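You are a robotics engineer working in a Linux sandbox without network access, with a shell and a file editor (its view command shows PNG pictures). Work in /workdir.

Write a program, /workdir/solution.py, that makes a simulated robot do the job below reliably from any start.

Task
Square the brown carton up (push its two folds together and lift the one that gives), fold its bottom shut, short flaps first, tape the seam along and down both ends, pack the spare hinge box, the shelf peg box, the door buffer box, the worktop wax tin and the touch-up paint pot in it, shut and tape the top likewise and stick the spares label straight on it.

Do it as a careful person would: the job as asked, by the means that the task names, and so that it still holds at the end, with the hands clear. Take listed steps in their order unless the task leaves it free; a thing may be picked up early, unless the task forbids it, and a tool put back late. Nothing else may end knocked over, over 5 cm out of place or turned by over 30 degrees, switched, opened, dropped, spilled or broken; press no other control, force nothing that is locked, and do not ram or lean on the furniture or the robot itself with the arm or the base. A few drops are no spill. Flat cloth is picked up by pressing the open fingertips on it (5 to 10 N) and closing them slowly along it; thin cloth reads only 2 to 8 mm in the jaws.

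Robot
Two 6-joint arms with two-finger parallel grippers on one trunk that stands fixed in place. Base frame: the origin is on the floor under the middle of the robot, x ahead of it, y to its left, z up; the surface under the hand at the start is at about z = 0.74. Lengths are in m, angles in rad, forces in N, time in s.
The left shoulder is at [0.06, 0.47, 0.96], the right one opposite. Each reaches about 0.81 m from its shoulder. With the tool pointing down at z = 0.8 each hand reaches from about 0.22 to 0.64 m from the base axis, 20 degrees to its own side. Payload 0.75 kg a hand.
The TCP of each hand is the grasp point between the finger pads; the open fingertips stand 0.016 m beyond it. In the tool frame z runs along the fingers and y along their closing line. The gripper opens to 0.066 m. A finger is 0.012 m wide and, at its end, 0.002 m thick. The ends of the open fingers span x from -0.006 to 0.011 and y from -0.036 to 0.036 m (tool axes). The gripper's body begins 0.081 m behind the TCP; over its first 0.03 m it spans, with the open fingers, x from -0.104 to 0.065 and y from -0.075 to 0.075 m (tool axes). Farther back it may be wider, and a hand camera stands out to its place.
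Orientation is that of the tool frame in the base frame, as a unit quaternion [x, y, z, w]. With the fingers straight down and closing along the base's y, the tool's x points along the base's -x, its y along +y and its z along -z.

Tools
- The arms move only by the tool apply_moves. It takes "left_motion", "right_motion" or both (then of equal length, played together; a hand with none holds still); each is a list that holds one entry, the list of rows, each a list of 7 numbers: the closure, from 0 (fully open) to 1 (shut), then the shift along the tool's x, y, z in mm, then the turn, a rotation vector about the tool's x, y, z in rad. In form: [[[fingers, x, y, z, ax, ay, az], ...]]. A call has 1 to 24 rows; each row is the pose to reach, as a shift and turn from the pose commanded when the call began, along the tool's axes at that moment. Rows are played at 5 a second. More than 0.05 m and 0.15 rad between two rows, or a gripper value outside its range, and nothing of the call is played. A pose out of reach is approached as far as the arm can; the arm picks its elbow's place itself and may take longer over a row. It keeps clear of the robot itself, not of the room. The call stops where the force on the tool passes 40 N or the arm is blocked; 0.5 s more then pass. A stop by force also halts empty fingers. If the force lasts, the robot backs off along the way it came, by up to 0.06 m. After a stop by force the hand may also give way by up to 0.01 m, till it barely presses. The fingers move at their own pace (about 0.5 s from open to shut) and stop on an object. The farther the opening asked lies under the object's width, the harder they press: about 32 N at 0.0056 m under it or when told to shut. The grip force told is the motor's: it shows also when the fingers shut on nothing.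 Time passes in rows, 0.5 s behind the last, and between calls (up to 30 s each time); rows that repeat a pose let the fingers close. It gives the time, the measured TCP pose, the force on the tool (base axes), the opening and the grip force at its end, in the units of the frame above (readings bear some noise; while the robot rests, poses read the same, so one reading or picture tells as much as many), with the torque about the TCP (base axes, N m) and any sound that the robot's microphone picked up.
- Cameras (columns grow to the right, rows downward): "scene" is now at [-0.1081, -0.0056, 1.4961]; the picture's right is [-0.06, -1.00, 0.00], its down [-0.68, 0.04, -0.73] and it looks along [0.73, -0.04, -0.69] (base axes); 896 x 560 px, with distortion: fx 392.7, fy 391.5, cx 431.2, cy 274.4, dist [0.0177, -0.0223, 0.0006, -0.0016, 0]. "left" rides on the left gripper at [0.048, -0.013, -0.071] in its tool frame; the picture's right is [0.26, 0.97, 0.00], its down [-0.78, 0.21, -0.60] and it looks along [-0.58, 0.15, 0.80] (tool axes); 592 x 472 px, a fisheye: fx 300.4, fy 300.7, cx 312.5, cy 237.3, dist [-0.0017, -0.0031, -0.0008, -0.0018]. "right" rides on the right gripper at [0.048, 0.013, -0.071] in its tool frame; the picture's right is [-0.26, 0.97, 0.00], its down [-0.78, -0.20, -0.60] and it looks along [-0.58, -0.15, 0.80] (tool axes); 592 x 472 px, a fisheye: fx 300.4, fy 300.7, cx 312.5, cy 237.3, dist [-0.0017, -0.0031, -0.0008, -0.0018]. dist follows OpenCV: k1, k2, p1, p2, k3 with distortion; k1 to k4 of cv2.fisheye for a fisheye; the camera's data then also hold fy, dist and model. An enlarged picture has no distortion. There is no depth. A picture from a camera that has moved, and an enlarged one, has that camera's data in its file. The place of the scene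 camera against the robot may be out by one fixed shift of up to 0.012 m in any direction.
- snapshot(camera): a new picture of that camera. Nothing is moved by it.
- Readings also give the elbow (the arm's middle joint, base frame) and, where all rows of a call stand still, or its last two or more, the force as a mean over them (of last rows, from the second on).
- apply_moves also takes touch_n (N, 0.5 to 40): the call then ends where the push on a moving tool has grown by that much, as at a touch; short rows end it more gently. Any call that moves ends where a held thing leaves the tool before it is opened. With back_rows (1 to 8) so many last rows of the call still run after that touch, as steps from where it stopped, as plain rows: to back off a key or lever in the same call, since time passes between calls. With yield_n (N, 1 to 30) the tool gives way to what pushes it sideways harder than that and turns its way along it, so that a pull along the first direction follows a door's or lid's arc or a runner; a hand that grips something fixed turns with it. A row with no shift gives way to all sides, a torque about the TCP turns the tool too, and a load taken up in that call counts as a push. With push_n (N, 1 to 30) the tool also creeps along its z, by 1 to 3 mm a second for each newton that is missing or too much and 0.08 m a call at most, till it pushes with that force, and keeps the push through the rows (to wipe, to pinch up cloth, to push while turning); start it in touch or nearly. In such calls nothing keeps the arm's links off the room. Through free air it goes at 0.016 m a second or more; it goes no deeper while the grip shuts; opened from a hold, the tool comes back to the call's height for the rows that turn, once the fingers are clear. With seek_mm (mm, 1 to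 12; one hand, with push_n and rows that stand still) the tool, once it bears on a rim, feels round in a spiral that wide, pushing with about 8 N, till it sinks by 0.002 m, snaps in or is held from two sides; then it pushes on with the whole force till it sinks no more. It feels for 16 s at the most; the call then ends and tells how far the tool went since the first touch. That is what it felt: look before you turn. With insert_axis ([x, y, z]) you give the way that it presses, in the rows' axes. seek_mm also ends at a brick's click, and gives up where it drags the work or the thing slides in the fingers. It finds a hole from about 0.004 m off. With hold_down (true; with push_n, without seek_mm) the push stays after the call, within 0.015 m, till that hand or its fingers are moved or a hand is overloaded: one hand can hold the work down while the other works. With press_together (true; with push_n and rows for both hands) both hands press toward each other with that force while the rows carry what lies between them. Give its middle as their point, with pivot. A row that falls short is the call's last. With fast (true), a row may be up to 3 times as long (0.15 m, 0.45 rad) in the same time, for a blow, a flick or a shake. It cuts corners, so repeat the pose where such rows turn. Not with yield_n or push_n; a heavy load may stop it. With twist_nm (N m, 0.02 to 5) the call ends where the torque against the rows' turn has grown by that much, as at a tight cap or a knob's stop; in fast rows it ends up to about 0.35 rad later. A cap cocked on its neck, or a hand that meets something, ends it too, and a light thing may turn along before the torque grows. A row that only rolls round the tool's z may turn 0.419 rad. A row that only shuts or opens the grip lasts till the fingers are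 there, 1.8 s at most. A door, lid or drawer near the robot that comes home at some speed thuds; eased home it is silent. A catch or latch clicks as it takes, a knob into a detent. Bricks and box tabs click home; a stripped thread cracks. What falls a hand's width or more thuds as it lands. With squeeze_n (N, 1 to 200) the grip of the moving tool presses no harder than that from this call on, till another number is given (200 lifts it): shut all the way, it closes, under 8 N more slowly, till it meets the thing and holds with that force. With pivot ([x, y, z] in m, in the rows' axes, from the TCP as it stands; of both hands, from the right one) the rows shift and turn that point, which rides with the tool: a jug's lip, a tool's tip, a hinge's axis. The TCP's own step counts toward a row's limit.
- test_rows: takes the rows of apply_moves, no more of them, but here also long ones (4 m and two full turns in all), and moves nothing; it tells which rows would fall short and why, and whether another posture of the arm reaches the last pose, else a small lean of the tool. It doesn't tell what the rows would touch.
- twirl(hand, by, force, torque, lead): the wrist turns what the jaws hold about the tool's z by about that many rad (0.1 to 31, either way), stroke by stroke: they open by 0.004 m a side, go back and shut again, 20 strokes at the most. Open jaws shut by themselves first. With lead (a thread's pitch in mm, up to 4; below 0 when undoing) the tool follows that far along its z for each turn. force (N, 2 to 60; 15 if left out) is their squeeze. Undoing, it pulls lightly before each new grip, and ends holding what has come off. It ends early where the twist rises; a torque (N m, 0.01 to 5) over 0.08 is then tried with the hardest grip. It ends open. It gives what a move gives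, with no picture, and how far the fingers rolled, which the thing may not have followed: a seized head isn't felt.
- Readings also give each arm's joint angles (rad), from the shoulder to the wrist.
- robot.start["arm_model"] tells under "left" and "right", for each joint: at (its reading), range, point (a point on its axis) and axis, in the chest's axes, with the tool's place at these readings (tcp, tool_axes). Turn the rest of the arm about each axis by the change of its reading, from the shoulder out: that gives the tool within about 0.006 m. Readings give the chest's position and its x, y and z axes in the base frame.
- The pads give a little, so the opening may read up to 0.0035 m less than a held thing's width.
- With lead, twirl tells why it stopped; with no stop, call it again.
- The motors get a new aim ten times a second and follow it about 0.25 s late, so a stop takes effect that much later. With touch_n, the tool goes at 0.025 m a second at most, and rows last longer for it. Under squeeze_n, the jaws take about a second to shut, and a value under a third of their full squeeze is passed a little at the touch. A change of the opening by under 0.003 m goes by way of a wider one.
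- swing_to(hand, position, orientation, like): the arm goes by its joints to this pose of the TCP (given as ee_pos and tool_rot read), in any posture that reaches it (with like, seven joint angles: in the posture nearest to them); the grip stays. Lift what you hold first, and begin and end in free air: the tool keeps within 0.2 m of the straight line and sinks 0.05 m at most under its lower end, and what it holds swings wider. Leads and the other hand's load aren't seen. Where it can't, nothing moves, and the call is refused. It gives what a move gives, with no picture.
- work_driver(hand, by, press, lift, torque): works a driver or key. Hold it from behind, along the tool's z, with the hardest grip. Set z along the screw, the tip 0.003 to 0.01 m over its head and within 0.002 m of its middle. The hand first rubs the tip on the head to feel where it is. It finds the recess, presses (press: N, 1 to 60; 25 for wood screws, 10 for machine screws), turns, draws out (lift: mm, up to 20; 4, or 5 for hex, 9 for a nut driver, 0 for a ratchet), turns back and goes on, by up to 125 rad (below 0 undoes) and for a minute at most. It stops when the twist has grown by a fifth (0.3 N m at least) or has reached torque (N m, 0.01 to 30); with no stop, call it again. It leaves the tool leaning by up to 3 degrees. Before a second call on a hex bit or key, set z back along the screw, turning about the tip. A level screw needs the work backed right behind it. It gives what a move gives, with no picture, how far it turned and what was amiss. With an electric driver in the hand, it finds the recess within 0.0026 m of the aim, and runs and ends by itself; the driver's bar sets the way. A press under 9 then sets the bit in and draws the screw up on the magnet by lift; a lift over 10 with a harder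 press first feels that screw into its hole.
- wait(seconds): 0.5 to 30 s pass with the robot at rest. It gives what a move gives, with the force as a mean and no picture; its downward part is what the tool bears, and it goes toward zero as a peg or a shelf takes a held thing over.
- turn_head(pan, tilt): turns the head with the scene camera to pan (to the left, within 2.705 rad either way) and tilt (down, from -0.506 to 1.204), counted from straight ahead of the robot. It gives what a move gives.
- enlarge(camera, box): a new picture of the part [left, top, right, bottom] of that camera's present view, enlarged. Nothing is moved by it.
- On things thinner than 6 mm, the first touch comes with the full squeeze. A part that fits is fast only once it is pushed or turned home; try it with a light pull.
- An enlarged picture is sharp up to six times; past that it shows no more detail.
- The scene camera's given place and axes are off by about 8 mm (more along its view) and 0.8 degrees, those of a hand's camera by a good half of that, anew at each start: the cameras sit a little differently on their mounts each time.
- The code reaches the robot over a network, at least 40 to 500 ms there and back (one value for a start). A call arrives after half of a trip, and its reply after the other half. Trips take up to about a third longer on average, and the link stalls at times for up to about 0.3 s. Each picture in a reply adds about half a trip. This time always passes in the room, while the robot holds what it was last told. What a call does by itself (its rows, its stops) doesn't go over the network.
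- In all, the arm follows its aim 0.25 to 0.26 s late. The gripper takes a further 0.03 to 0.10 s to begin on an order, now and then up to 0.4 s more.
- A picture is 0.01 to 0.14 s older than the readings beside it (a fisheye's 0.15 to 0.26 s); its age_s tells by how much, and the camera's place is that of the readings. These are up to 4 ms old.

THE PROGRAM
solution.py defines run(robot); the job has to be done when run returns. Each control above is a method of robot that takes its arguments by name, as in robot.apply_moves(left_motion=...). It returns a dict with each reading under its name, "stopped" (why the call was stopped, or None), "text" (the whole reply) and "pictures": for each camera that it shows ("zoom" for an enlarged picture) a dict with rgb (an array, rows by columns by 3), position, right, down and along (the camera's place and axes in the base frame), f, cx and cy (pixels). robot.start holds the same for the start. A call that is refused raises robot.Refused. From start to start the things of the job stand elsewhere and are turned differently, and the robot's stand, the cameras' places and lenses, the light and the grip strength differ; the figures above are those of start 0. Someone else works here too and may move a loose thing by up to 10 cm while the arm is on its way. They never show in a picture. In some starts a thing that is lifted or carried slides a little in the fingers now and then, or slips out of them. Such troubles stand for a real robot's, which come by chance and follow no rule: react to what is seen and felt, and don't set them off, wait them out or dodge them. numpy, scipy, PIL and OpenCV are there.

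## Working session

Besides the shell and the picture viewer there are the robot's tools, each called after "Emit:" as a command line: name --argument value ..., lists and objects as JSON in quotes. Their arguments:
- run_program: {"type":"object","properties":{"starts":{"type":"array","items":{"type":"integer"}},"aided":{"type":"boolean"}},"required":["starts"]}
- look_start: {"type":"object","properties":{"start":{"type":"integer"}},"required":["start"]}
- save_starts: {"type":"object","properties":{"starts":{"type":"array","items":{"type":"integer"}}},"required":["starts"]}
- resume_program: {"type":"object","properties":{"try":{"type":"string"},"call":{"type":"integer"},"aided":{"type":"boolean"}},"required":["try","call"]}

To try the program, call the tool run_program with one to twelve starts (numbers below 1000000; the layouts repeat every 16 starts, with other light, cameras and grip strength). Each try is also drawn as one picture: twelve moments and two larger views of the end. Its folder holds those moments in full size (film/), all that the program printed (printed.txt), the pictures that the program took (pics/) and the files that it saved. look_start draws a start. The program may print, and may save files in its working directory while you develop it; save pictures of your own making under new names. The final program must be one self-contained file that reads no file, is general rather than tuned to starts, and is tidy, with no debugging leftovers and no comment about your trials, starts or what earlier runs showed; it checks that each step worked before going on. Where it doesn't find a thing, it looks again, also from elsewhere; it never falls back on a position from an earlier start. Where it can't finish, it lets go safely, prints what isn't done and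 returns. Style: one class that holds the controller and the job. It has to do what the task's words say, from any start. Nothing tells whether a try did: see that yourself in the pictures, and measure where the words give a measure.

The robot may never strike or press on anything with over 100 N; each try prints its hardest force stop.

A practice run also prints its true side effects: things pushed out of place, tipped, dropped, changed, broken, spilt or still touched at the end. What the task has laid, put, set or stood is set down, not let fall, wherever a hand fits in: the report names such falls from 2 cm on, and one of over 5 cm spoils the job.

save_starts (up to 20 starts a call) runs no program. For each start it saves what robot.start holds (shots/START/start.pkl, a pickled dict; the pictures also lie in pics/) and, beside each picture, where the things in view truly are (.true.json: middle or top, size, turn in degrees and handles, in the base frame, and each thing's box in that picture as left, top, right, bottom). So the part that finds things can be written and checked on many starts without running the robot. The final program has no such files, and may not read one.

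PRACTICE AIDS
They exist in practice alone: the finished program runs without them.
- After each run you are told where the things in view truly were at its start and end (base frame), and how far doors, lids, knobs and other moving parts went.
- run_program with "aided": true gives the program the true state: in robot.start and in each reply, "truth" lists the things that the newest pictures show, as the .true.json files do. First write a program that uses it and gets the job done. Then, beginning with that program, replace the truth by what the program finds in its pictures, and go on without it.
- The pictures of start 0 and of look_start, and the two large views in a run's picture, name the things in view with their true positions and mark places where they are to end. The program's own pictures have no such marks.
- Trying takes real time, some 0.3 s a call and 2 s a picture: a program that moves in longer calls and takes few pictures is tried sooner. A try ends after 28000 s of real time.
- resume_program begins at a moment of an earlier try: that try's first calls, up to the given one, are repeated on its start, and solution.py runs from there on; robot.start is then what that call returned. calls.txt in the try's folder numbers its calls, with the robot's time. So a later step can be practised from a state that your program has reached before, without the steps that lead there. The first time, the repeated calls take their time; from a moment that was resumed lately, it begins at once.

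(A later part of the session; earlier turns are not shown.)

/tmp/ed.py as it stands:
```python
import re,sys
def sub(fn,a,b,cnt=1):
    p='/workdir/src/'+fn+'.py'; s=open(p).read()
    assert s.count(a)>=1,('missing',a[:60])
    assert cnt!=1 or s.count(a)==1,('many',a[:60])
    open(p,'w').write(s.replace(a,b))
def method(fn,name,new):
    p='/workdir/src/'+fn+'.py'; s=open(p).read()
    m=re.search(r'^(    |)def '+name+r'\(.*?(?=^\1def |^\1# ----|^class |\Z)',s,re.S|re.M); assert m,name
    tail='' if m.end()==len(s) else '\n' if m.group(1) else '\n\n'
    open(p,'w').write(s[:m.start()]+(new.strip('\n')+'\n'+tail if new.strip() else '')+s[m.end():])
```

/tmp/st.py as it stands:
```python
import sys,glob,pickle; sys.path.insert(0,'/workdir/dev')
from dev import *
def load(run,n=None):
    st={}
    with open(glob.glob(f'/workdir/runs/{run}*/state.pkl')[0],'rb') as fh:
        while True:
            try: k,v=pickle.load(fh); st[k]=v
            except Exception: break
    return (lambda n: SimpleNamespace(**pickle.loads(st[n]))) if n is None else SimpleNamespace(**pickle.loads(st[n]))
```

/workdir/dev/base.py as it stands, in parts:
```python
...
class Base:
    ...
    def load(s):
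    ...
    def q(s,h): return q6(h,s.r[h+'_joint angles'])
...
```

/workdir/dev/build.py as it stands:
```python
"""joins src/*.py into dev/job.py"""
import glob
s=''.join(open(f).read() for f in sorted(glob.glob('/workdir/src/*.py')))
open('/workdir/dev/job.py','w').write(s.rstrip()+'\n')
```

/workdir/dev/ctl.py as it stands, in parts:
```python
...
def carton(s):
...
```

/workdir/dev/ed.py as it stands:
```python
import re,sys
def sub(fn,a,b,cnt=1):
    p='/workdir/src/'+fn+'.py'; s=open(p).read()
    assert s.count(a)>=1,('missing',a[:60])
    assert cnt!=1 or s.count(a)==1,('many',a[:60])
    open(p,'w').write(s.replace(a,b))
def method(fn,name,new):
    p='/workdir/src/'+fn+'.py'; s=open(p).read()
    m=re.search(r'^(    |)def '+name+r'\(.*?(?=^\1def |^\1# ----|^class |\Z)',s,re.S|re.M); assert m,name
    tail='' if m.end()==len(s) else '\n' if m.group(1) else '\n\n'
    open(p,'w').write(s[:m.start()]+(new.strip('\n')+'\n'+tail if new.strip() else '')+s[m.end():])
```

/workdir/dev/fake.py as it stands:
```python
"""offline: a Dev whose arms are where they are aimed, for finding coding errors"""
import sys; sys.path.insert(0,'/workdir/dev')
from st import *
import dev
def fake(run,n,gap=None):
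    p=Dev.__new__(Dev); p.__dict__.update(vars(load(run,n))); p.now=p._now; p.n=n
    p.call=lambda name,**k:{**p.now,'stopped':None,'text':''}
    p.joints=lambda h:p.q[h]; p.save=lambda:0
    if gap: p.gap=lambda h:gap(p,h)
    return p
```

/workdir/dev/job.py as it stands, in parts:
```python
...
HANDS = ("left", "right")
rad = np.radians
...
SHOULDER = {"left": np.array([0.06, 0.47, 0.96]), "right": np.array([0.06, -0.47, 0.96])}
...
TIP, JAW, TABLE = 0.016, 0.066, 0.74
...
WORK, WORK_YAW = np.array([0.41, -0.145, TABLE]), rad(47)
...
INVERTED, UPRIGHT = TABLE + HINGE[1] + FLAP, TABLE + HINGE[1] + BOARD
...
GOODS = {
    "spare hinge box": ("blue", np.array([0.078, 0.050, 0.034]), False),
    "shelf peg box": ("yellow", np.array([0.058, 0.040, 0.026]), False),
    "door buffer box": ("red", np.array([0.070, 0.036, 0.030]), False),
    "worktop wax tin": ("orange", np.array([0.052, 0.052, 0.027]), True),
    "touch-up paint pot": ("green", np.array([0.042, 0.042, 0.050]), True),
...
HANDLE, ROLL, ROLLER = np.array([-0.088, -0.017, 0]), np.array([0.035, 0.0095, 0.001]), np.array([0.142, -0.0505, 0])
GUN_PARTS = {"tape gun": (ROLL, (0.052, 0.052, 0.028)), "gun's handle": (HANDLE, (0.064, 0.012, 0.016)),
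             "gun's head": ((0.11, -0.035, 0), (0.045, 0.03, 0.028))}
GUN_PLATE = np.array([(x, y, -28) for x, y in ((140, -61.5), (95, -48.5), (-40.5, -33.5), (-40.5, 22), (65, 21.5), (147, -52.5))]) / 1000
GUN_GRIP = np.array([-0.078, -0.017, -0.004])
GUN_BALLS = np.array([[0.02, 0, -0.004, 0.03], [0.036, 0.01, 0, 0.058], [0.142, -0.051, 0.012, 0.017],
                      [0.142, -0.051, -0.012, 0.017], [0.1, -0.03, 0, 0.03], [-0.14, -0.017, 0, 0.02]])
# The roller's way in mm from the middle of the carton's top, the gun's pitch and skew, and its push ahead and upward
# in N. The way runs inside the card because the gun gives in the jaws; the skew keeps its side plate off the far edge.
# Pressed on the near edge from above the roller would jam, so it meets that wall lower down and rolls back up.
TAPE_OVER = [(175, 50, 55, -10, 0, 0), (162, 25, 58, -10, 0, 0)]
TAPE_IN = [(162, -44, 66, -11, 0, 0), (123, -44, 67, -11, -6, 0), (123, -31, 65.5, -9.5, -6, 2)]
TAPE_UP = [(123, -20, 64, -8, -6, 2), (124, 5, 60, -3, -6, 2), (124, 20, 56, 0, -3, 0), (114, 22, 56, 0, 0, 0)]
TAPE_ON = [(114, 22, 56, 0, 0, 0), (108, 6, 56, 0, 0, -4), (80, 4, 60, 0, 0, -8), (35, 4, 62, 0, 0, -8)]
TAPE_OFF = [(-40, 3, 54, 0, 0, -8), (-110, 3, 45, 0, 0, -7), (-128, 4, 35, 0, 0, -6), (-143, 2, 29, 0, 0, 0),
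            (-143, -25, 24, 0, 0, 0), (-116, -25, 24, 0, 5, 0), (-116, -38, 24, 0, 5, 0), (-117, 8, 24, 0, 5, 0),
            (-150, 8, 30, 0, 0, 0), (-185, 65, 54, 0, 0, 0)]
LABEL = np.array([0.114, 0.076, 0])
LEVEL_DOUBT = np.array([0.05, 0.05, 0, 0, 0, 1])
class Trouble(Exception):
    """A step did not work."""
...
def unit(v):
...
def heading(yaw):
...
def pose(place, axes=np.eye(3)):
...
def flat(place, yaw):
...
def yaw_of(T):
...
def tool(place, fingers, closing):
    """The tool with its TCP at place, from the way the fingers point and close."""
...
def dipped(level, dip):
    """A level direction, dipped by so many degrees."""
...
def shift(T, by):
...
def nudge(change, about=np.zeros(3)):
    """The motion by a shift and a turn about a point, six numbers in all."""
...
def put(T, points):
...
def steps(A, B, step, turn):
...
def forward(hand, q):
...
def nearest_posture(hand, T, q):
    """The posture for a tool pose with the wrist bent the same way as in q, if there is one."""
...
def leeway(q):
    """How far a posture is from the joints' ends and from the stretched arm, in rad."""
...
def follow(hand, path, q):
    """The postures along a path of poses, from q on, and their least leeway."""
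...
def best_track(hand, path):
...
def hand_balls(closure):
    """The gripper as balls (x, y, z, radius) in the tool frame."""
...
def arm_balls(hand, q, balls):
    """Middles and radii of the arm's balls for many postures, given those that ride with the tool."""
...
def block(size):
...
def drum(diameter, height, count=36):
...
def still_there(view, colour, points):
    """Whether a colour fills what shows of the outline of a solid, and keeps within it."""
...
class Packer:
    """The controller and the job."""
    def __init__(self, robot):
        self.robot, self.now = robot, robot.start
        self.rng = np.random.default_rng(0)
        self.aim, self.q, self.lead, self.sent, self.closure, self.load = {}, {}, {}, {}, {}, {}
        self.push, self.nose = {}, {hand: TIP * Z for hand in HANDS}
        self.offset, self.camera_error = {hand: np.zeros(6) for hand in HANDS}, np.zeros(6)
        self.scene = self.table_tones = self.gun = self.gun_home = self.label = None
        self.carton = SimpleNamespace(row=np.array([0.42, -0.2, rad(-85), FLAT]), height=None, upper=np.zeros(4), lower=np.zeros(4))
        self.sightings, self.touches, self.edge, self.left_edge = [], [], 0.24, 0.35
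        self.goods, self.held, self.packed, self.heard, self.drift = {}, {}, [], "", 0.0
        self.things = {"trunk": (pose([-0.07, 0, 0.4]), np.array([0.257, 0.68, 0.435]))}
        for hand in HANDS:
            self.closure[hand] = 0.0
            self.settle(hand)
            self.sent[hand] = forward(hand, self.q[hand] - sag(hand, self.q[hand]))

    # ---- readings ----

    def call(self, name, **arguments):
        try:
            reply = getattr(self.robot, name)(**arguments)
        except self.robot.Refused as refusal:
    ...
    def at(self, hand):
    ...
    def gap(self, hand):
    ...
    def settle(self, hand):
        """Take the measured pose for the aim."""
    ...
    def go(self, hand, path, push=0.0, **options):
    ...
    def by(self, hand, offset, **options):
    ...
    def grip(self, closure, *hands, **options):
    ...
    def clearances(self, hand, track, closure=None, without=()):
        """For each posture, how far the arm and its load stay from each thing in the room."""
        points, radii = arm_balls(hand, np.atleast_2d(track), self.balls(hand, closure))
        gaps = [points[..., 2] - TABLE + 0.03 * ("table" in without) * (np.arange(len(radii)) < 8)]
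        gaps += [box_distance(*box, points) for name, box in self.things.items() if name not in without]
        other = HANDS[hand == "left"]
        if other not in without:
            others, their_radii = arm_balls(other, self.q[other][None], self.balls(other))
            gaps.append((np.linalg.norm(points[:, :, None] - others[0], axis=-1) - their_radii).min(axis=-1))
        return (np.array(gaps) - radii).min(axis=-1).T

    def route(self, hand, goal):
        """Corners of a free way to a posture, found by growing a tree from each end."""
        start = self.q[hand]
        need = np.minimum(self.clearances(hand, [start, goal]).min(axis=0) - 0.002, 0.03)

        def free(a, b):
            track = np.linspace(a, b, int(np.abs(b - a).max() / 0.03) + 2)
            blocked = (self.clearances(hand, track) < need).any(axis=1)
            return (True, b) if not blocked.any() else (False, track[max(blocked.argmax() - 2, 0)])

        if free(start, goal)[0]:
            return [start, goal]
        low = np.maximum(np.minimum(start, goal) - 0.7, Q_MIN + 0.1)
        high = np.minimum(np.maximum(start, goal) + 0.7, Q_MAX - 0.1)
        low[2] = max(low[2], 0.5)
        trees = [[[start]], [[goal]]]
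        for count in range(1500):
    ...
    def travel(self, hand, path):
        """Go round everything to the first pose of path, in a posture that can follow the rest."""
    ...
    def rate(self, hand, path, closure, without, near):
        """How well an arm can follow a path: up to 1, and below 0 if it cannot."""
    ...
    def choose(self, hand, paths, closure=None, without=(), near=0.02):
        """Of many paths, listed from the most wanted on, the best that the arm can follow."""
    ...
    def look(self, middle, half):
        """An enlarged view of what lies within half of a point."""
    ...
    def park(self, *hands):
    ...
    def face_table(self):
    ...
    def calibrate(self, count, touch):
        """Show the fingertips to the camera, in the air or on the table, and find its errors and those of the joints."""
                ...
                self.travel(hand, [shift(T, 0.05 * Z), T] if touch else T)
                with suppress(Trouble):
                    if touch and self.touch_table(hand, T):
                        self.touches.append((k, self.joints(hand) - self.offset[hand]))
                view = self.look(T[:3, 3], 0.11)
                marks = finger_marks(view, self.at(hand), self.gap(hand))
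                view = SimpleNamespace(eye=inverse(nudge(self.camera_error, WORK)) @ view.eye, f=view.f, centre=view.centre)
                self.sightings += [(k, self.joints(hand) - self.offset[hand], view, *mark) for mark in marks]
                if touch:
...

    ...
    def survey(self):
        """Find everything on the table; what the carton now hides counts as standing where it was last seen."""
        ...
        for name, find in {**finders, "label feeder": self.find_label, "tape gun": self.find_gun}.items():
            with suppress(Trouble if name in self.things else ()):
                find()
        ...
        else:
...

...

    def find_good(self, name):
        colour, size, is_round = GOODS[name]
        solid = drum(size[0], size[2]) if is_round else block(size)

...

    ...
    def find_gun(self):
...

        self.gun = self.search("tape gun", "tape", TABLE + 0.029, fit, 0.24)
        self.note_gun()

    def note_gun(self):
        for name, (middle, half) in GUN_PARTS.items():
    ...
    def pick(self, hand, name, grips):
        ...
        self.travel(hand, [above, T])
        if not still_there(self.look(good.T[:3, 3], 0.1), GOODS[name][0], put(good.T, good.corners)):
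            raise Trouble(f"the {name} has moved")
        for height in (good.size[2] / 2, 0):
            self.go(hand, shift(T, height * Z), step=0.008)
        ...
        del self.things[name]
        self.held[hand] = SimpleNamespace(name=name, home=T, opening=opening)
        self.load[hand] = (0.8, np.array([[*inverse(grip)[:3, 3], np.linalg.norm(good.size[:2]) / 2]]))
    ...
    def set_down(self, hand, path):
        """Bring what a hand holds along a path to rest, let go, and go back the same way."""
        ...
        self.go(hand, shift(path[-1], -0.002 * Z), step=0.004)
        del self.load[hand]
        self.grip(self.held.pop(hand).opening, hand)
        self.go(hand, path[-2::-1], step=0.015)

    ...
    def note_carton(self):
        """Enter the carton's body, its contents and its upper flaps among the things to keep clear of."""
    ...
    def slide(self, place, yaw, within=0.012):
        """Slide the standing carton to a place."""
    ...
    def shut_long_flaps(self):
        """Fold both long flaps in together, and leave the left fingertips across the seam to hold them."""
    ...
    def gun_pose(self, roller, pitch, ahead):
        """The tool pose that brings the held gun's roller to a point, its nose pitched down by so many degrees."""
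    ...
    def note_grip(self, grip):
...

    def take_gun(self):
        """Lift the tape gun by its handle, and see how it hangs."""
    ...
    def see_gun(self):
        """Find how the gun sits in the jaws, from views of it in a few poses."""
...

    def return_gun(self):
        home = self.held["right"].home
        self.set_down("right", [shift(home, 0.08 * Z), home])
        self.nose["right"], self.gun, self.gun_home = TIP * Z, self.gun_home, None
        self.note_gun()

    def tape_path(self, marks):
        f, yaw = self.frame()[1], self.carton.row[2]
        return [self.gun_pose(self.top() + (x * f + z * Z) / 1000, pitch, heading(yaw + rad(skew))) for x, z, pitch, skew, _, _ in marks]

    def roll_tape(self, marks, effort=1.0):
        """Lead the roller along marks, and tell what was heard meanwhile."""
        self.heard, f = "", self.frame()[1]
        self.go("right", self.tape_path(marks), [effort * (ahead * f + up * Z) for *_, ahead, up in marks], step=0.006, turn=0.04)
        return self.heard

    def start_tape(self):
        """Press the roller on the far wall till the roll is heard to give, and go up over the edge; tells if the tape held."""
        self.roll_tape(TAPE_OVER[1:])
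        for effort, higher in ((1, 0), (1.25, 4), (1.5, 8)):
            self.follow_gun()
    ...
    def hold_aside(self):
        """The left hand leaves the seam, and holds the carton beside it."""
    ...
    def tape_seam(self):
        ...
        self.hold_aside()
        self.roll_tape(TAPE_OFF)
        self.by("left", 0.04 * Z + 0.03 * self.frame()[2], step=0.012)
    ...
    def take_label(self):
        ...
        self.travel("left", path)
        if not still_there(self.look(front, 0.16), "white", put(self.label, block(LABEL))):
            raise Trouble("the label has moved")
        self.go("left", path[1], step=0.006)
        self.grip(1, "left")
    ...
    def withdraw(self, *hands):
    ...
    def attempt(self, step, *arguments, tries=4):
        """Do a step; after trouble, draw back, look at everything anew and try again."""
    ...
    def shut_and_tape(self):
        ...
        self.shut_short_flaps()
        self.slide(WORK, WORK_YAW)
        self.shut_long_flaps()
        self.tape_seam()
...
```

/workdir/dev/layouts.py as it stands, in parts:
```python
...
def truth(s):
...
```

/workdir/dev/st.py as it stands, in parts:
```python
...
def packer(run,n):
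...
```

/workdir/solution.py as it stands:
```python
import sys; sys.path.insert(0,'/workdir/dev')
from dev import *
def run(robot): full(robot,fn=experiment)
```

```bash
cd /workdir; cat > /tmp/c.py <<'EOF'
import sys; sys.path.insert(0,'/workdir/dev')
from st import *
B=hand_balls(0.67)
NEW=[(-128, 4, 35), (-141, 2, 31),(-141, -25, 30),(-132,-25,25), (-116, -25, 24), (-116, -33, 24), (-117, 8, 24),(-145, 8, 31)]
for run,n in ((32,933),(34,818),(41,787),(36,836)):
    p=packer(f'140_start{run}',n); p.now=p._now; print(run,p.carton.row[:2],np.degrees(p.carton.row[2]), 'dip',np.degrees(np.arcsin(-p.held['right'].grip[2,2])).round())
    for dx,dy,yaw,skew in ((0,0,47,0),(0,0,50,0),(0,0.02,47,0),(0,0.02,50,0),(0,0.02,53,0),(0.0,0.03,52,0),(0,0.02,50,6)):
        p.carton.row[:3]=WORK[0]+dx,WORK[1]+dy,rad(yaw); p.note_carton()
        o=f' {dx} {dy} {yaw} {skew}:'
        for m in [(x,z,pt,skew,0,0) for x,z,pt in NEW]:
            room,tr=follow('right',[p.aim['right']]+p.tape_path([m]),p.q['right']); P,R=arm_balls('right',tr[-1:],B)
            d=(np.linalg.norm(P-SHOULDER['right'],axis=-1)-R)
            o+=f" {(d.min()*1000):.0f}"
        path=p.tape_path(TAPE_OVER+TAPE_IN+TAPE_UP); room,tr=best_track('right',path)
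        names=['table']+[k for k in p.things if k not in ('carton',*FLAPS)]
        c=p.clearances('right',tr,None,('carton',*FLAPS,'left')).min(axis=0)
        print(o,'far room',round(room,2),'q2',tr[:,2].min().round(2),{k[:6]:round(float(v),3) for k,v in zip(names,c) if v<0.02})
EOF
OMP_NUM_THREADS=1 python3 /tmp/c.py
```

```text
32 [ 0.404  -0.1486] 43.729043825004204 dip 29.0
 0 0 47 0: 101 78 69 63 74 72 75 78 far room 0.66 q2 1.06 {}
 0 0 50 0: 117 97 85 71 81 79 92 97 far room 0.64 q2 1.03 {}
 0 0.02 47 0: 103 77 67 66 77 79 75 77 far room 0.57 q2 0.97 {}
 0 0.02 50 0: 117 94 86 78 89 88 92 94 far room 0.54 q2 0.94 {}
 0 0.02 53 0: 133 113 101 88 98 96 107 113 far room 0.52 q2 0.91 {}
 0.0 0.03 52 0: 128 106 98 88 99 97 104 106 far room 0.47 q2 0.87 {}
 0 0.02 50 6: 140 120 104 93 102 101 112 120 far room 0.54 q2 0.94 {}
34 [ 0.4074 -0.1483] 43.974841042461996 dip 28.0
 0 0 47 0: 100 77 68 61 71 70 74 78 far room 0.67 q2 1.07 {}
 0 0 50 0: 116 97 84 70 79 78 91 97 far room 0.65 q2 1.04 {}
 0 0.02 47 0: 102 76 66 64 75 77 73 76 far room 0.58 q2 0.98 {}
 0 0.02 50 0: 116 93 85 76 87 86 91 94 far room 0.55 q2 0.95 {}
 0 0.02 53 0: 132 113 100 87 96 95 106 113 far room 0.53 q2 0.93 {}
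 0.0 0.03 52 0: 127 105 97 86 97 95 103 105 far room 0.48 q2 0.88 {}
 0 0.02 50 6: 139 120 103 91 101 100 111 120 far room 0.55 q2 0.95 {}
41 [ 0.4061 -0.1517] 46.0297215510735 dip 28.0
 0 0 47 0: 103 80 71 65 76 74 77 81 far room 0.65 q2 1.05 {}
 0 0 50 0: 119 99 88 74 84 82 95 100 far room 0.63 q2 1.02 {}
 0 0.02 47 0: 105 79 69 68 78 80 77 79 far room 0.56 q2 0.96 {}
 0 0.02 50 0: 119 96 88 81 92 90 94 96 far room 0.53 q2 0.93 {}
 0 0.02 53 0: 135 115 104 91 100 99 110 115 far room 0.51 q2 0.9 {}
 0.0 0.03 52 0: 130 108 100 91 101 100 106 108 far room 0.46 q2 0.86 {}
 0 0.02 50 6: 142 123 107 96 105 104 115 122 far room 0.53 q2 0.93 {}
36 [ 0.4108 -0.1462] 47.15611010071557 dip 30.0
 0 0 47 0: 103 80 71 65 75 73 77 81 far room 0.65 q2 1.05 {}
 0 0 50 0: 119 99 88 74 83 82 95 100 far room 0.62 q2 1.02 {}
 0 0.02 47 0: 105 79 69 67 78 79 77 79 far room 0.56 q2 0.95 {}
 0 0.02 50 0: 119 96 88 80 91 89 94 96 far room 0.53 q2 0.93 {}
 0 0.02 53 0: 135 115 104 91 100 99 110 115 far room 0.5 q2 0.9 {}
 0.0 0.03 52 0: 130 108 100 90 100 99 106 108 far room 0.45 q2 0.85 {}
 0 0.02 50 6: 142 123 107 95 105 103 115 123 far room 0.53 q2 0.93 {}
```

```bash
cd /workdir; cp -r src /workdir/src_140; cat > /tmp/e1.py <<'EOF'
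import sys; sys.path.insert(0,'/workdir/dev')
from ed import *
# A
s=open('/workdir/src/00_head.py').read()
a=s.index("# The roller's way in mm"); b=s.index('LABEL = ')
s=s[:a]+'''# The roller's way in mm from the middle of the carton's top, the gun's pitch and skew, and its push ahead and upward
# in N. The way runs inside the card because the gun gives in the jaws; the skew keeps its side plate off the far edge.
# Pressed on the near edge from above the roller would jam, so it meets that wall lower down and rolls back up.
TAPE_OVER = [(175, 0, 50, 55, -10, 0, 0), (162, 0, 25, 58, -10, 0, 0)]
TAPE_IN = [(162, 0, -44, 66, -11, 0, 0), (123, 0, -44, 67, -11, -6, 0), (123, 0, -31, 65.5, -9.5, -6, 2)]
TAPE_UP = [(123, 0, -20, 64, -8, -6, 2), (124, 0, 5, 60, -3, -6, 2), (124, 0, 20, 56, 0, -3, 0), (114, 0, 22, 56, 0, 0, 0)]
TAPE_ON = [(114, 0, 22, 56, 0, 0, 0), (108, 0, 6, 56, 0, 0, -4), (80, 0, 4, 60, 0, 0, -8), (35, 0, 4, 62, 0, 0, -8)]
TAPE_OFF = [(-40, 1, 3, 54, 0, 0, -8), (-110, 3, 3, 45, 0, 0, -7), (-128, 4, 4, 35, 0, 0, -6), (-142, 5, 2, 30, 0, 0, 0),
            (-142, 5, -25, 28, 0, 0, 0), (-132, 5, -25, 25, 0, 1, 0), (-116, 5, -25, 24, 0, 5, 0), (-116, 5, -35, 24, 0, 5, 0),
            (-117, 5, 8, 24, 0, 5, 0), (-146, 5, 8, 31, 0, 0, 0), (-185, 5, 65, 54, 0, 0, 0)]
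'''+s[b:]
s=s.replace('GUN_GRIP = np.array([-0.078, -0.017, -0.004])\n','GUN_GRIP, GUN_TAIL = np.array([-0.078, -0.017, -0.004]), np.array([-0.108, -0.017, 0])\n')
open('/workdir/src/00_head.py','w').write(s)
sub('30_motion','''        self.things = {"trunk": (pose([-0.07, 0, 0.4]), np.array([0.257, 0.68, 0.435]))}
''','''        self.doubted = np.zeros(3)
        self.things = {"trunk": (pose([-0.07, 0, 0.4]), np.array([0.257, 0.68, 0.435])),
                       "neck": (pose([-0.1, 0, 1.2]), np.array([0.08, 0.08, 0.4]))}
''')
sub('30_motion','''        other = HANDS[hand == "left"]
''','''        gaps.append(np.linalg.norm(points - SHOULDER[hand], axis=-1) - 0.064)
        other = HANDS[hand == "left"]
''')
method('75_tape','tape_path','''
    def tape_path(self, marks):
        top, yaw = flat(self.top(), self.carton.row[2]), self.carton.row[2]
        return [self.gun_pose(put(top, np.divide(place, 1000)), pitch, heading(yaw + rad(skew))) for *place, pitch, skew, _, _ in marks]

    def last_marks(self):
        """The marks on to the near wall and down it, skewed no more than the hand needs to pass its shoulder."""
        for skew in (0, 4, 8, 12):
            marks = [(*place, pitch, skew * (pitch < 40), ahead, up) for *place, pitch, _, ahead, up in TAPE_OFF]
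            _, track = follow("right", [self.aim["right"]] + self.tape_path(marks), self.q["right"])
            if self.clearances("right", track, None, (*self.things, "left")).min() > 0.012:
                break
        return marks
''')
sub('75_tape','self.roll_tape(TAPE_OFF)','self.roll_tape(self.last_marks())')
sub('90_job','''        self.slide(WORK, WORK_YAW)
''','''        self.slide(*((WORK, WORK_YAW) if self.carton.height == INVERTED else (WORK + 0.015 * Y, WORK_YAW + rad(5))))
''')
# B
sub('90_job','''        with suppress(Trouble):
            self.settle(hand)
            held = self.held.get(hand)
            if held and self.gap(hand) > 0.01:
                self.by(hand, 0.03 * Z, step=0.012)
                self.set_down(hand, [shift(held.home, 0.06 * Z), held.home])
''','''        self.settle(hand)
        for _ in range(3):
            if hand in self.held and self.gap(hand) > 0.01:
                with suppress(Trouble):
                    self.by(hand, 0.03 * Z, step=0.012)
                with suppress(Trouble):
                    self.set_down(hand, self.held[hand].way_back)
''')
sub('50_goods','SimpleNamespace(name=name, home=T, opening=opening)','SimpleNamespace(name=name, way_back=[above, T], opening=opening)')
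sub('50_goods','''        del self.load[hand]
        self.grip(self.held.pop''','''        del self.load[hand]
        self.nose[hand] = TIP * Z
        self.grip(self.held.pop''')
# C
sub('30_motion','''        """Corners of a free way to a posture, found by growing a tree from each end."""
''','''        """Corners of a free way to a posture: low and level with a load, else straight, else by growing a tree from each end."""
''')
sub('30_motion','''        def free(a, b):
''','''        def free(a, b, least=-1.0):
''')
sub('30_motion','(self.clearances(hand, track) < need)','(self.clearances(hand, track) < np.maximum(need, least))')
sub('30_motion','''        if free(start, goal)[0]:
''','''        ends = [(forward(hand, q), q) for q in (start, goal)]
        for z in max(T[2, 3] for T, _ in ends) + np.arange(0, 0.16 * (hand in self.held), 0.025):
            a, b = (nearest_posture(hand, shift(T, (z - T[2, 3]) * Z), q) for T, q in ends)
            if all(q is not None and leeway(q) > 0.02 for q in (a, b)) and free(a, b, 0.012)[0] and free(start, a)[0] and free(b, goal)[0]:
                return [start, a, b, goal]
        if free(start, goal)[0]:
''')
# D
sub('40_eyes','''    def find_good(self, name):
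''','''    def check_place(self, name, colour, points, half):
        """See that nobody has moved a thing, unless it has been found again just where it was last in doubt."""
        middle = points.mean(axis=0)
        if np.linalg.norm(middle - self.doubted) > 0.004 and not still_there(self.look(middle, half), colour, points):
            self.doubted = middle
            raise Trouble(f"the {name} has moved")

    def find_good(self, name):
''')
sub('50_goods','''        if not still_there(self.look(good.T[:3, 3], 0.1), GOODS[name][0], put(good.T, good.corners)):
            raise Trouble(f"the {name} has moved")
''','''        self.check_place(name, GOODS[name][0], put(good.T, good.corners), 0.1)
''')
sub('80_pack','''        if not still_there(self.look(front, 0.16), "white", put(self.label, block(LABEL))):
            raise Trouble("the label has moved")
''','''        self.check_place("label", "white", put(self.label, block(LABEL)), 0.16)
''')
sub('40_eyes','with suppress(Trouble if name in self.things else ()):','with suppress(Trouble if name in self.things or self.carton.height else ()):')
# E, F
method('75_tape','take_gun','''
    def grasp_gun(self, path, way_back):
        """Shut the jaws on the gun's handle at the second pose of a path."""
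        self.closure["right"] = 0.0
        self.travel("right", path)
        if self.gun[2, 2] > 0:
            self.check_place("tape gun", "bluish", put(self.gun, drum(0.072, 0) + ROLL + 0.024 * Z), 0.14)
        self.go("right", path[1], step=0.01)
        self.grip(1, "right")
        if not 0.012 < self.gap("right") < 0.03:
            self.grip(0, "right")
            raise Trouble("the tape gun is not in the jaws")
        for name in GUN_PARTS:
            del self.things[name]
        self.held["right"] = SimpleNamespace(name="tape gun", way_back=way_back, opening=0)

    def hoisting_paths(self, G, roll):
        """The choices for taking a gun that lies at G by its tail, and hoisting it over its nose till it hangs."""
        ahead, tail = G[:3, 0], put(G, GUN_TAIL)
        rises = [0.07 * Z] + [0.255 * (ahead - dipped(ahead, t)) for t in range(0, 76, 15)]
        return [[tool(tail + rise, dipped(ahead, dip), roll * G[:3, 1]) for rise in rises + [rises[-1] + 0.04 * Z]]
                for dip in (75, 60, 90, 45, 105, 120)]

    def fetch_gun(self):
        """Bring a fallen gun home; it swings in the jaws, and so can be laid on its plate whichever side it lay on."""
        for _ in range(3):
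            self.find_gun()
            if steps(self.gun, self.gun_home, 0.04, 0.35) == 1:
                return
            for roll in (1, -1):
                with suppress(NoRoom if roll == 1 else ()):
                    up, down = (self.choose("right", self.hoisting_paths(G, roll), 0, (*GUN_PARTS, "left"), near=0.008)
                                for G in (self.gun, self.gun_home))
                    break
            self.grasp_gun(up, down[:0:-1])
            self.go("right", up[2:], step=0.015)
            self.note_grip(tool(GUN_TAIL, X, roll * Y))
            self.set_down("right", down[:0:-1])
            self.park("right")
        raise Trouble("the tape gun does not lie in its place")

    def take_gun(self):
        """Lift the tape gun by its handle, and see how it hangs; it sinks in the jaws till its tail bears on the hand."""
        if self.gun_home is None:
            self.find_gun()
        else:
            self.fetch_gun()
        home = self.gun if self.gun_home is None else self.gun_home
        grips = {dip: tool(GUN_GRIP, dipped(X, dip), Y) for dip in (36, 41, 31, 46, 51, 56, 63, 70)}
        paths = [[shift(self.gun @ grip, 0.07 * Z), self.gun @ grip, shift(home @ grip, 0.004 * (dip - 16) * Z), home @ grip]
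                 for dip, grip in grips.items()]
        path = self.choose("right", paths, 0, (*GUN_PARTS, "left"), near=0.008)
        self.grasp_gun(path[:2], path[2:])
        self.gun_home = home
        self.note_grip(grips[31])
        self.by("right", 0.16 * Z, step=0.02)
        self.see_gun()
''')
method('75_tape','return_gun','''
    def return_gun(self):
        try:
            self.set_down("right", self.held["right"].way_back)
        except Trouble as trouble:
            print(f"Fetching the tape gun, because {trouble}.")
            self.withdraw()
            with suppress(Trouble):
                self.attempt(self.fetch_gun)
        else:
            self.gun, self.gun_home = self.gun_home, None
            self.note_gun()
''')
EOF
python3 /tmp/e1.py && python3 dev/lint.py; grep -n "TAPE_OFF\|part\[-1\]" dev/*.py | grep -v job.py; ls runs | tail -5; ls runs/140_start39
```

```text
dev/dev.py:203:        h=Packer.roll_tape(s,part,effort); heard+=h; tape_log(s,f'{part[-1][0]},{part[-1][1]}')
140_start41
140_start43
140_start44
140_start45
140_start47
calls.txt
film.png
log.txt
o0104.jpg
o0106.jpg
o0141.jpg
o0234.jpg
o0236.jpg
o0241.jpg
o0248.jpg
o0255.jpg
o0261.jpg
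o0268.jpg
o0275.jpg
o0283.jpg
o0288.jpg
o0296.jpg
o0302.jpg
o0323.jpg
o0325.jpg
o0328.jpg
o0336.jpg
o0340.jpg
o0354.jpg
o0361.jpg
o0371.jpg
o0373.jpg
o0380.jpg
o0391.jpg
o0395.jpg
o0408.jpg
o0411.jpg
o0441.jpg
o0445.jpg
o0460.jpg
o0475.jpg
o0482.jpg
o0491.jpg
o0496.jpg
o0501.jpg
o0506.jpg
o0522.jpg
o0560.jpg
o0571.jpg
o0578.jpg
o0584.jpg
o0590.jpg
o0606.jpg
printed.txt
solution.py
state.pkl
views.pkl
```

```bash
cd /workdir; cat > /tmp/e2.py <<'EOF'
import sys; sys.path.insert(0,'/workdir/dev')
from ed import *
method('75_tape','take_gun','''
    def way_to_gun(self):
        """The way down to the gun's handle, and that for laying it back."""
        grips = {dip: tool(GUN_GRIP, dipped(X, dip), Y) for dip in (36, 41, 31, 46, 51, 56, 63, 70)}
        paths = [[shift(self.gun @ grip, 0.07 * Z), self.gun @ grip, shift(self.gun_home @ grip, 0.004 * (dip - 16) * Z),
                  self.gun_home @ grip] for dip, grip in grips.items()]
        return self.choose("right", paths, 0, (*GUN_PARTS, "left"), near=0.008)

    def take_gun(self):
        """Lift the tape gun by its handle, and see how it hangs; it sinks in the jaws till its tail bears on the hand."""
        self.find_gun()
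        try:
            path = self.way_to_gun()
        except NoRoom:
            self.fetch_gun()
            path = self.way_to_gun()
        self.grasp_gun(path[:2], path[2:])
        self.note_grip(tool(GUN_GRIP, dipped(X, 31), Y))
        self.by("right", 0.16 * Z, step=0.02)
        self.see_gun()
''')
sub('75_tape','self.gun, self.gun_home = self.gun_home, None','self.gun = self.gun_home')
sub('40_eyes','''fit, 0.24)
''','''fit, 0.24)
        if self.gun_home is None:
            self.gun_home = self.gun
''')
s=open('/workdir/dev/dev.py').read().replace("{part[-1][0]},{part[-1][1]}","{part[-1][0]},{part[-1][2]}")
s+='''
def gun_lying(s,tag=''):
    s.look([0.5,-0.55,0.8],0.36); t=s.truth['blue tape gun']; c=np.array(t['centre']); h=np.array(t['handles'][0]); k=1 if t['tilt']<90 else -1
    G=flat(c,np.arctan2(*(c-h)[1::-1])-k*np.arctan2(0.0168,0.0943))@nudge(np.array([0,0,0,np.pi*(k<0),0,0]))
    job.print(tag,c,t['yaw'],t['tilt'],'pitch',round(np.degrees(np.arcsin(unit(h-c)[2]))),'gap',s.gap('right'),'tcp-h',round(np.linalg.norm(s.at('right')[:3,3]-h),3),s.heard); s.heard=''; return G
def flip_test(s):
    s.face_table(); s.calibrate(12,False); s.survey(); home=s.gun
    for goal in (home@nudge(np.array([0,0,0,np.pi,0,0])),home):
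        s.gun=gun_lying(s,'lying'); s.note_gun()
        for roll in (1, -1):
            with suppress(NoRoom if roll == 1 else ()):
                up, down = (s.choose("right", s.hoisting_paths(G, roll), 0, (*GUN_PARTS, "left"), near=0.008) for G in (s.gun, goal))
                break
        job.print('roll',roll,'dips',[round(np.degrees(np.arcsin(-p[1][2,2]))) for p in (up,down)])
        s.grasp_gun(up, down[:0:-1])
        s.go("right", up[2:5], step=0.015); gun_lying(s,'half')
        s.go("right", up[5:], step=0.015); gun_lying(s,'up')
        s.note_grip(tool(GUN_TAIL, X, roll * Y))
        s.travel('right',down[:0:-1]); gun_lying(s,'over')
        s.set_down("right", down[:0:-1])
        s.park("right")
        s.look(goal[:3,3],0.24)
    gun_lying(s,'end')
'''
open('/workdir/dev/dev.py','w').write(s)
EOF
python3 /tmp/e2.py && python3 dev/lint.py; cat > /tmp/b2.py <<'EOF'
import sys; sys.path.insert(0,'/workdir/dev')
from fake import *
import time
for run,n in ((32,933),(34,818),(41,787),(36,836)):
    p=fake(f'140_start{run}',n,lambda p,h:0.02); p.doubted=np.zeros(3); home=p.gun_home; print(run,home[:2,3],np.degrees(yaw_of(home)).round())
    p.things["neck"]=(pose([-0.1, 0, 1.2]), np.array([0.08, 0.08, 0.4]))
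    print([m[4] for m in p.last_marks()])
    p.held['right'].way_back=[shift(p.held['right'].home,0.08*Z),p.held['right'].home]
    p.return_gun(); p.park()
    p.check_place=lambda *a:0
    for goal in (home@nudge(np.array([0,0,0,np.pi,0,0])),home):
        for roll in (1,-1):
            print(roll,[[round(p.rate('right',x,0,(*GUN_PARTS,'left'),0.008),2) for x in p.hoisting_paths(G,roll)] for G in (goal,)])
    p.gun=home@nudge(np.array([0,0,0,np.pi,0,0])); p.note_gun(); L=[p.gun,home]
    def fg(): p.gun=L.pop(0) if L else home; p.note_gun()
    p.find_gun=fg; p.see_gun=lambda:0
    try: p.fetch_gun(); p.take_gun(); p.return_gun()
    except Trouble as e: print(e)
    # long flaps at the new site
    p.park(); p.see_carton=lambda *a,**k:0
    for dy,yaw in ((0,47),(0.015,52),(0.02,55)):
        p.carton.row[:3]=WORK[0],WORK[1]+dy,rad(yaw); p.carton.upper[:]=rad([87,-38,87,-38]); p.note_carton(); sc=[]
        def ch(hand,paths,closure=None,without=(),near=0.02):
            r=Packer.choose(p,hand,paths,closure,without,near); sc.append((hand[0],round(p.rate(hand,r,closure,without,near),2),round(best_track(hand,r)[0],2))); return r
        p.choose=ch; p.shut_long_flaps(); l=leeway(p.q['left']); p.hold_aside(); print(dy,yaw,sc,round(l,2),round(leeway(p.q['left']),2)); p.park(); del p.choose
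EOF
OMP_NUM_THREADS=1 python3 /tmp/b2.py 2>&1 | sed 's/np.float64//g'
```

```text
32 [ 0.4901 -0.5718] 10.0
[0, 0, 12, 12, 12, 12, 12, 12, 12, 12, 0]
1 [[(0.95), 1.0, (0.91), 1.0, -1.0, -1.0]]
-1 [[1.0, 1.0, (0.94), 1.0, -1.0, -1.0]]
1 [[1.0, 1.0, (0.73), 1.0, -1.0, -1.0]]
-1 [[1.0, 1.0, (0.73), 1.0, -1.0, -1.0]]
0 47 [('l', (0.9), (0.33)), ('r', 1.0, (0.54))] 0.22 0.49
0.015 52 [('l', (0.9), (0.33)), ('r', 1.0, (0.46))] 0.23 0.5
0.02 55 [('l', (0.9), (0.32)), ('r', 1.0, (0.41))] 0.22 0.49
34 [ 0.5725 -0.5796] 21.0
[0, 0, 12, 12, 12, 12, 12, 12, 12, 12, 0]
1 [[-1.0, 1.0, -1.0, 1.0, -1.0, -1.0]]
-1 [[-1.0, 1.0, -1.0, 1.0, -1.0, -1.0]]
1 [[-1.0, 1.0, -1.0, 1.0, -1.0, -1.0]]
-1 [[-1.0, 1.0, -1.0, 1.0, -1.0, -1.0]]
0 47 [('l', (0.9), (0.33)), ('r', 1.0, (0.55))] 0.22 0.49
0.015 52 [('l', (0.9), (0.34)), ('r', 1.0, (0.46))] 0.23 0.5
0.02 55 [('l', (0.9), (0.32)), ('r', 1.0, (0.41))] 0.22 0.49
41 [ 0.5113 -0.5859] 21.0
[0, 0, 12, 12, 12, 12, 12, 12, 12, 12, 0]
1 [[1.0, 1.0, -1.0, 1.0, -1.0, -1.0]]
-1 [[1.0, 1.0, -1.0, 1.0, -1.0, -1.0]]
1 [[1.0, 1.0, -1.0, 1.0, -1.0, -1.0]]
-1 [[1.0, 1.0, -1.0, 1.0, -1.0, -1.0]]
0 47 [('l', (0.9), (0.34)), ('r', 1.0, (0.55))] 0.22 0.49
0.015 52 [('l', (0.9), (0.34)), ('r', 1.0, (0.47))] 0.24 0.5
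0.02 55 [('l', (0.9), (0.33)), ('r', 1.0, (0.41))] 0.22 0.5
36 [ 0.461  -0.6893] 25.0
[0, 0, 8, 8, 8, 8, 8, 8, 8, 8, 0]
1 [[1.0, 1.0, 1.0, 1.0, -1.0, -1.0]]
-1 [[1.0, 1.0, 1.0, 1.0, -1.0, -1.0]]
1 [[1.0, 1.0, (0.77), 1.0, -1.0, -1.0]]
-1 [[1.0, 1.0, (0.77), 1.0, -1.0, -1.0]]
0 47 [('l', (0.9), (0.33)), ('r', 1.0, (0.54))] 0.21 0.49
0.015 52 [('l', (0.9), (0.33)), ('r', 1.0, (0.46))] 0.23 0.5
0.02 55 [('l', (0.9), (0.32)), ('r', 1.0, (0.41))] 0.21 0.49
```

```bash
cd /workdir; printf "import sys; sys.path.insert(0,'/workdir/dev')\nfrom dev import *\ndef run(robot): full(robot,fn=flip_test)\n" > solution.py
```

```text
(no output)
```

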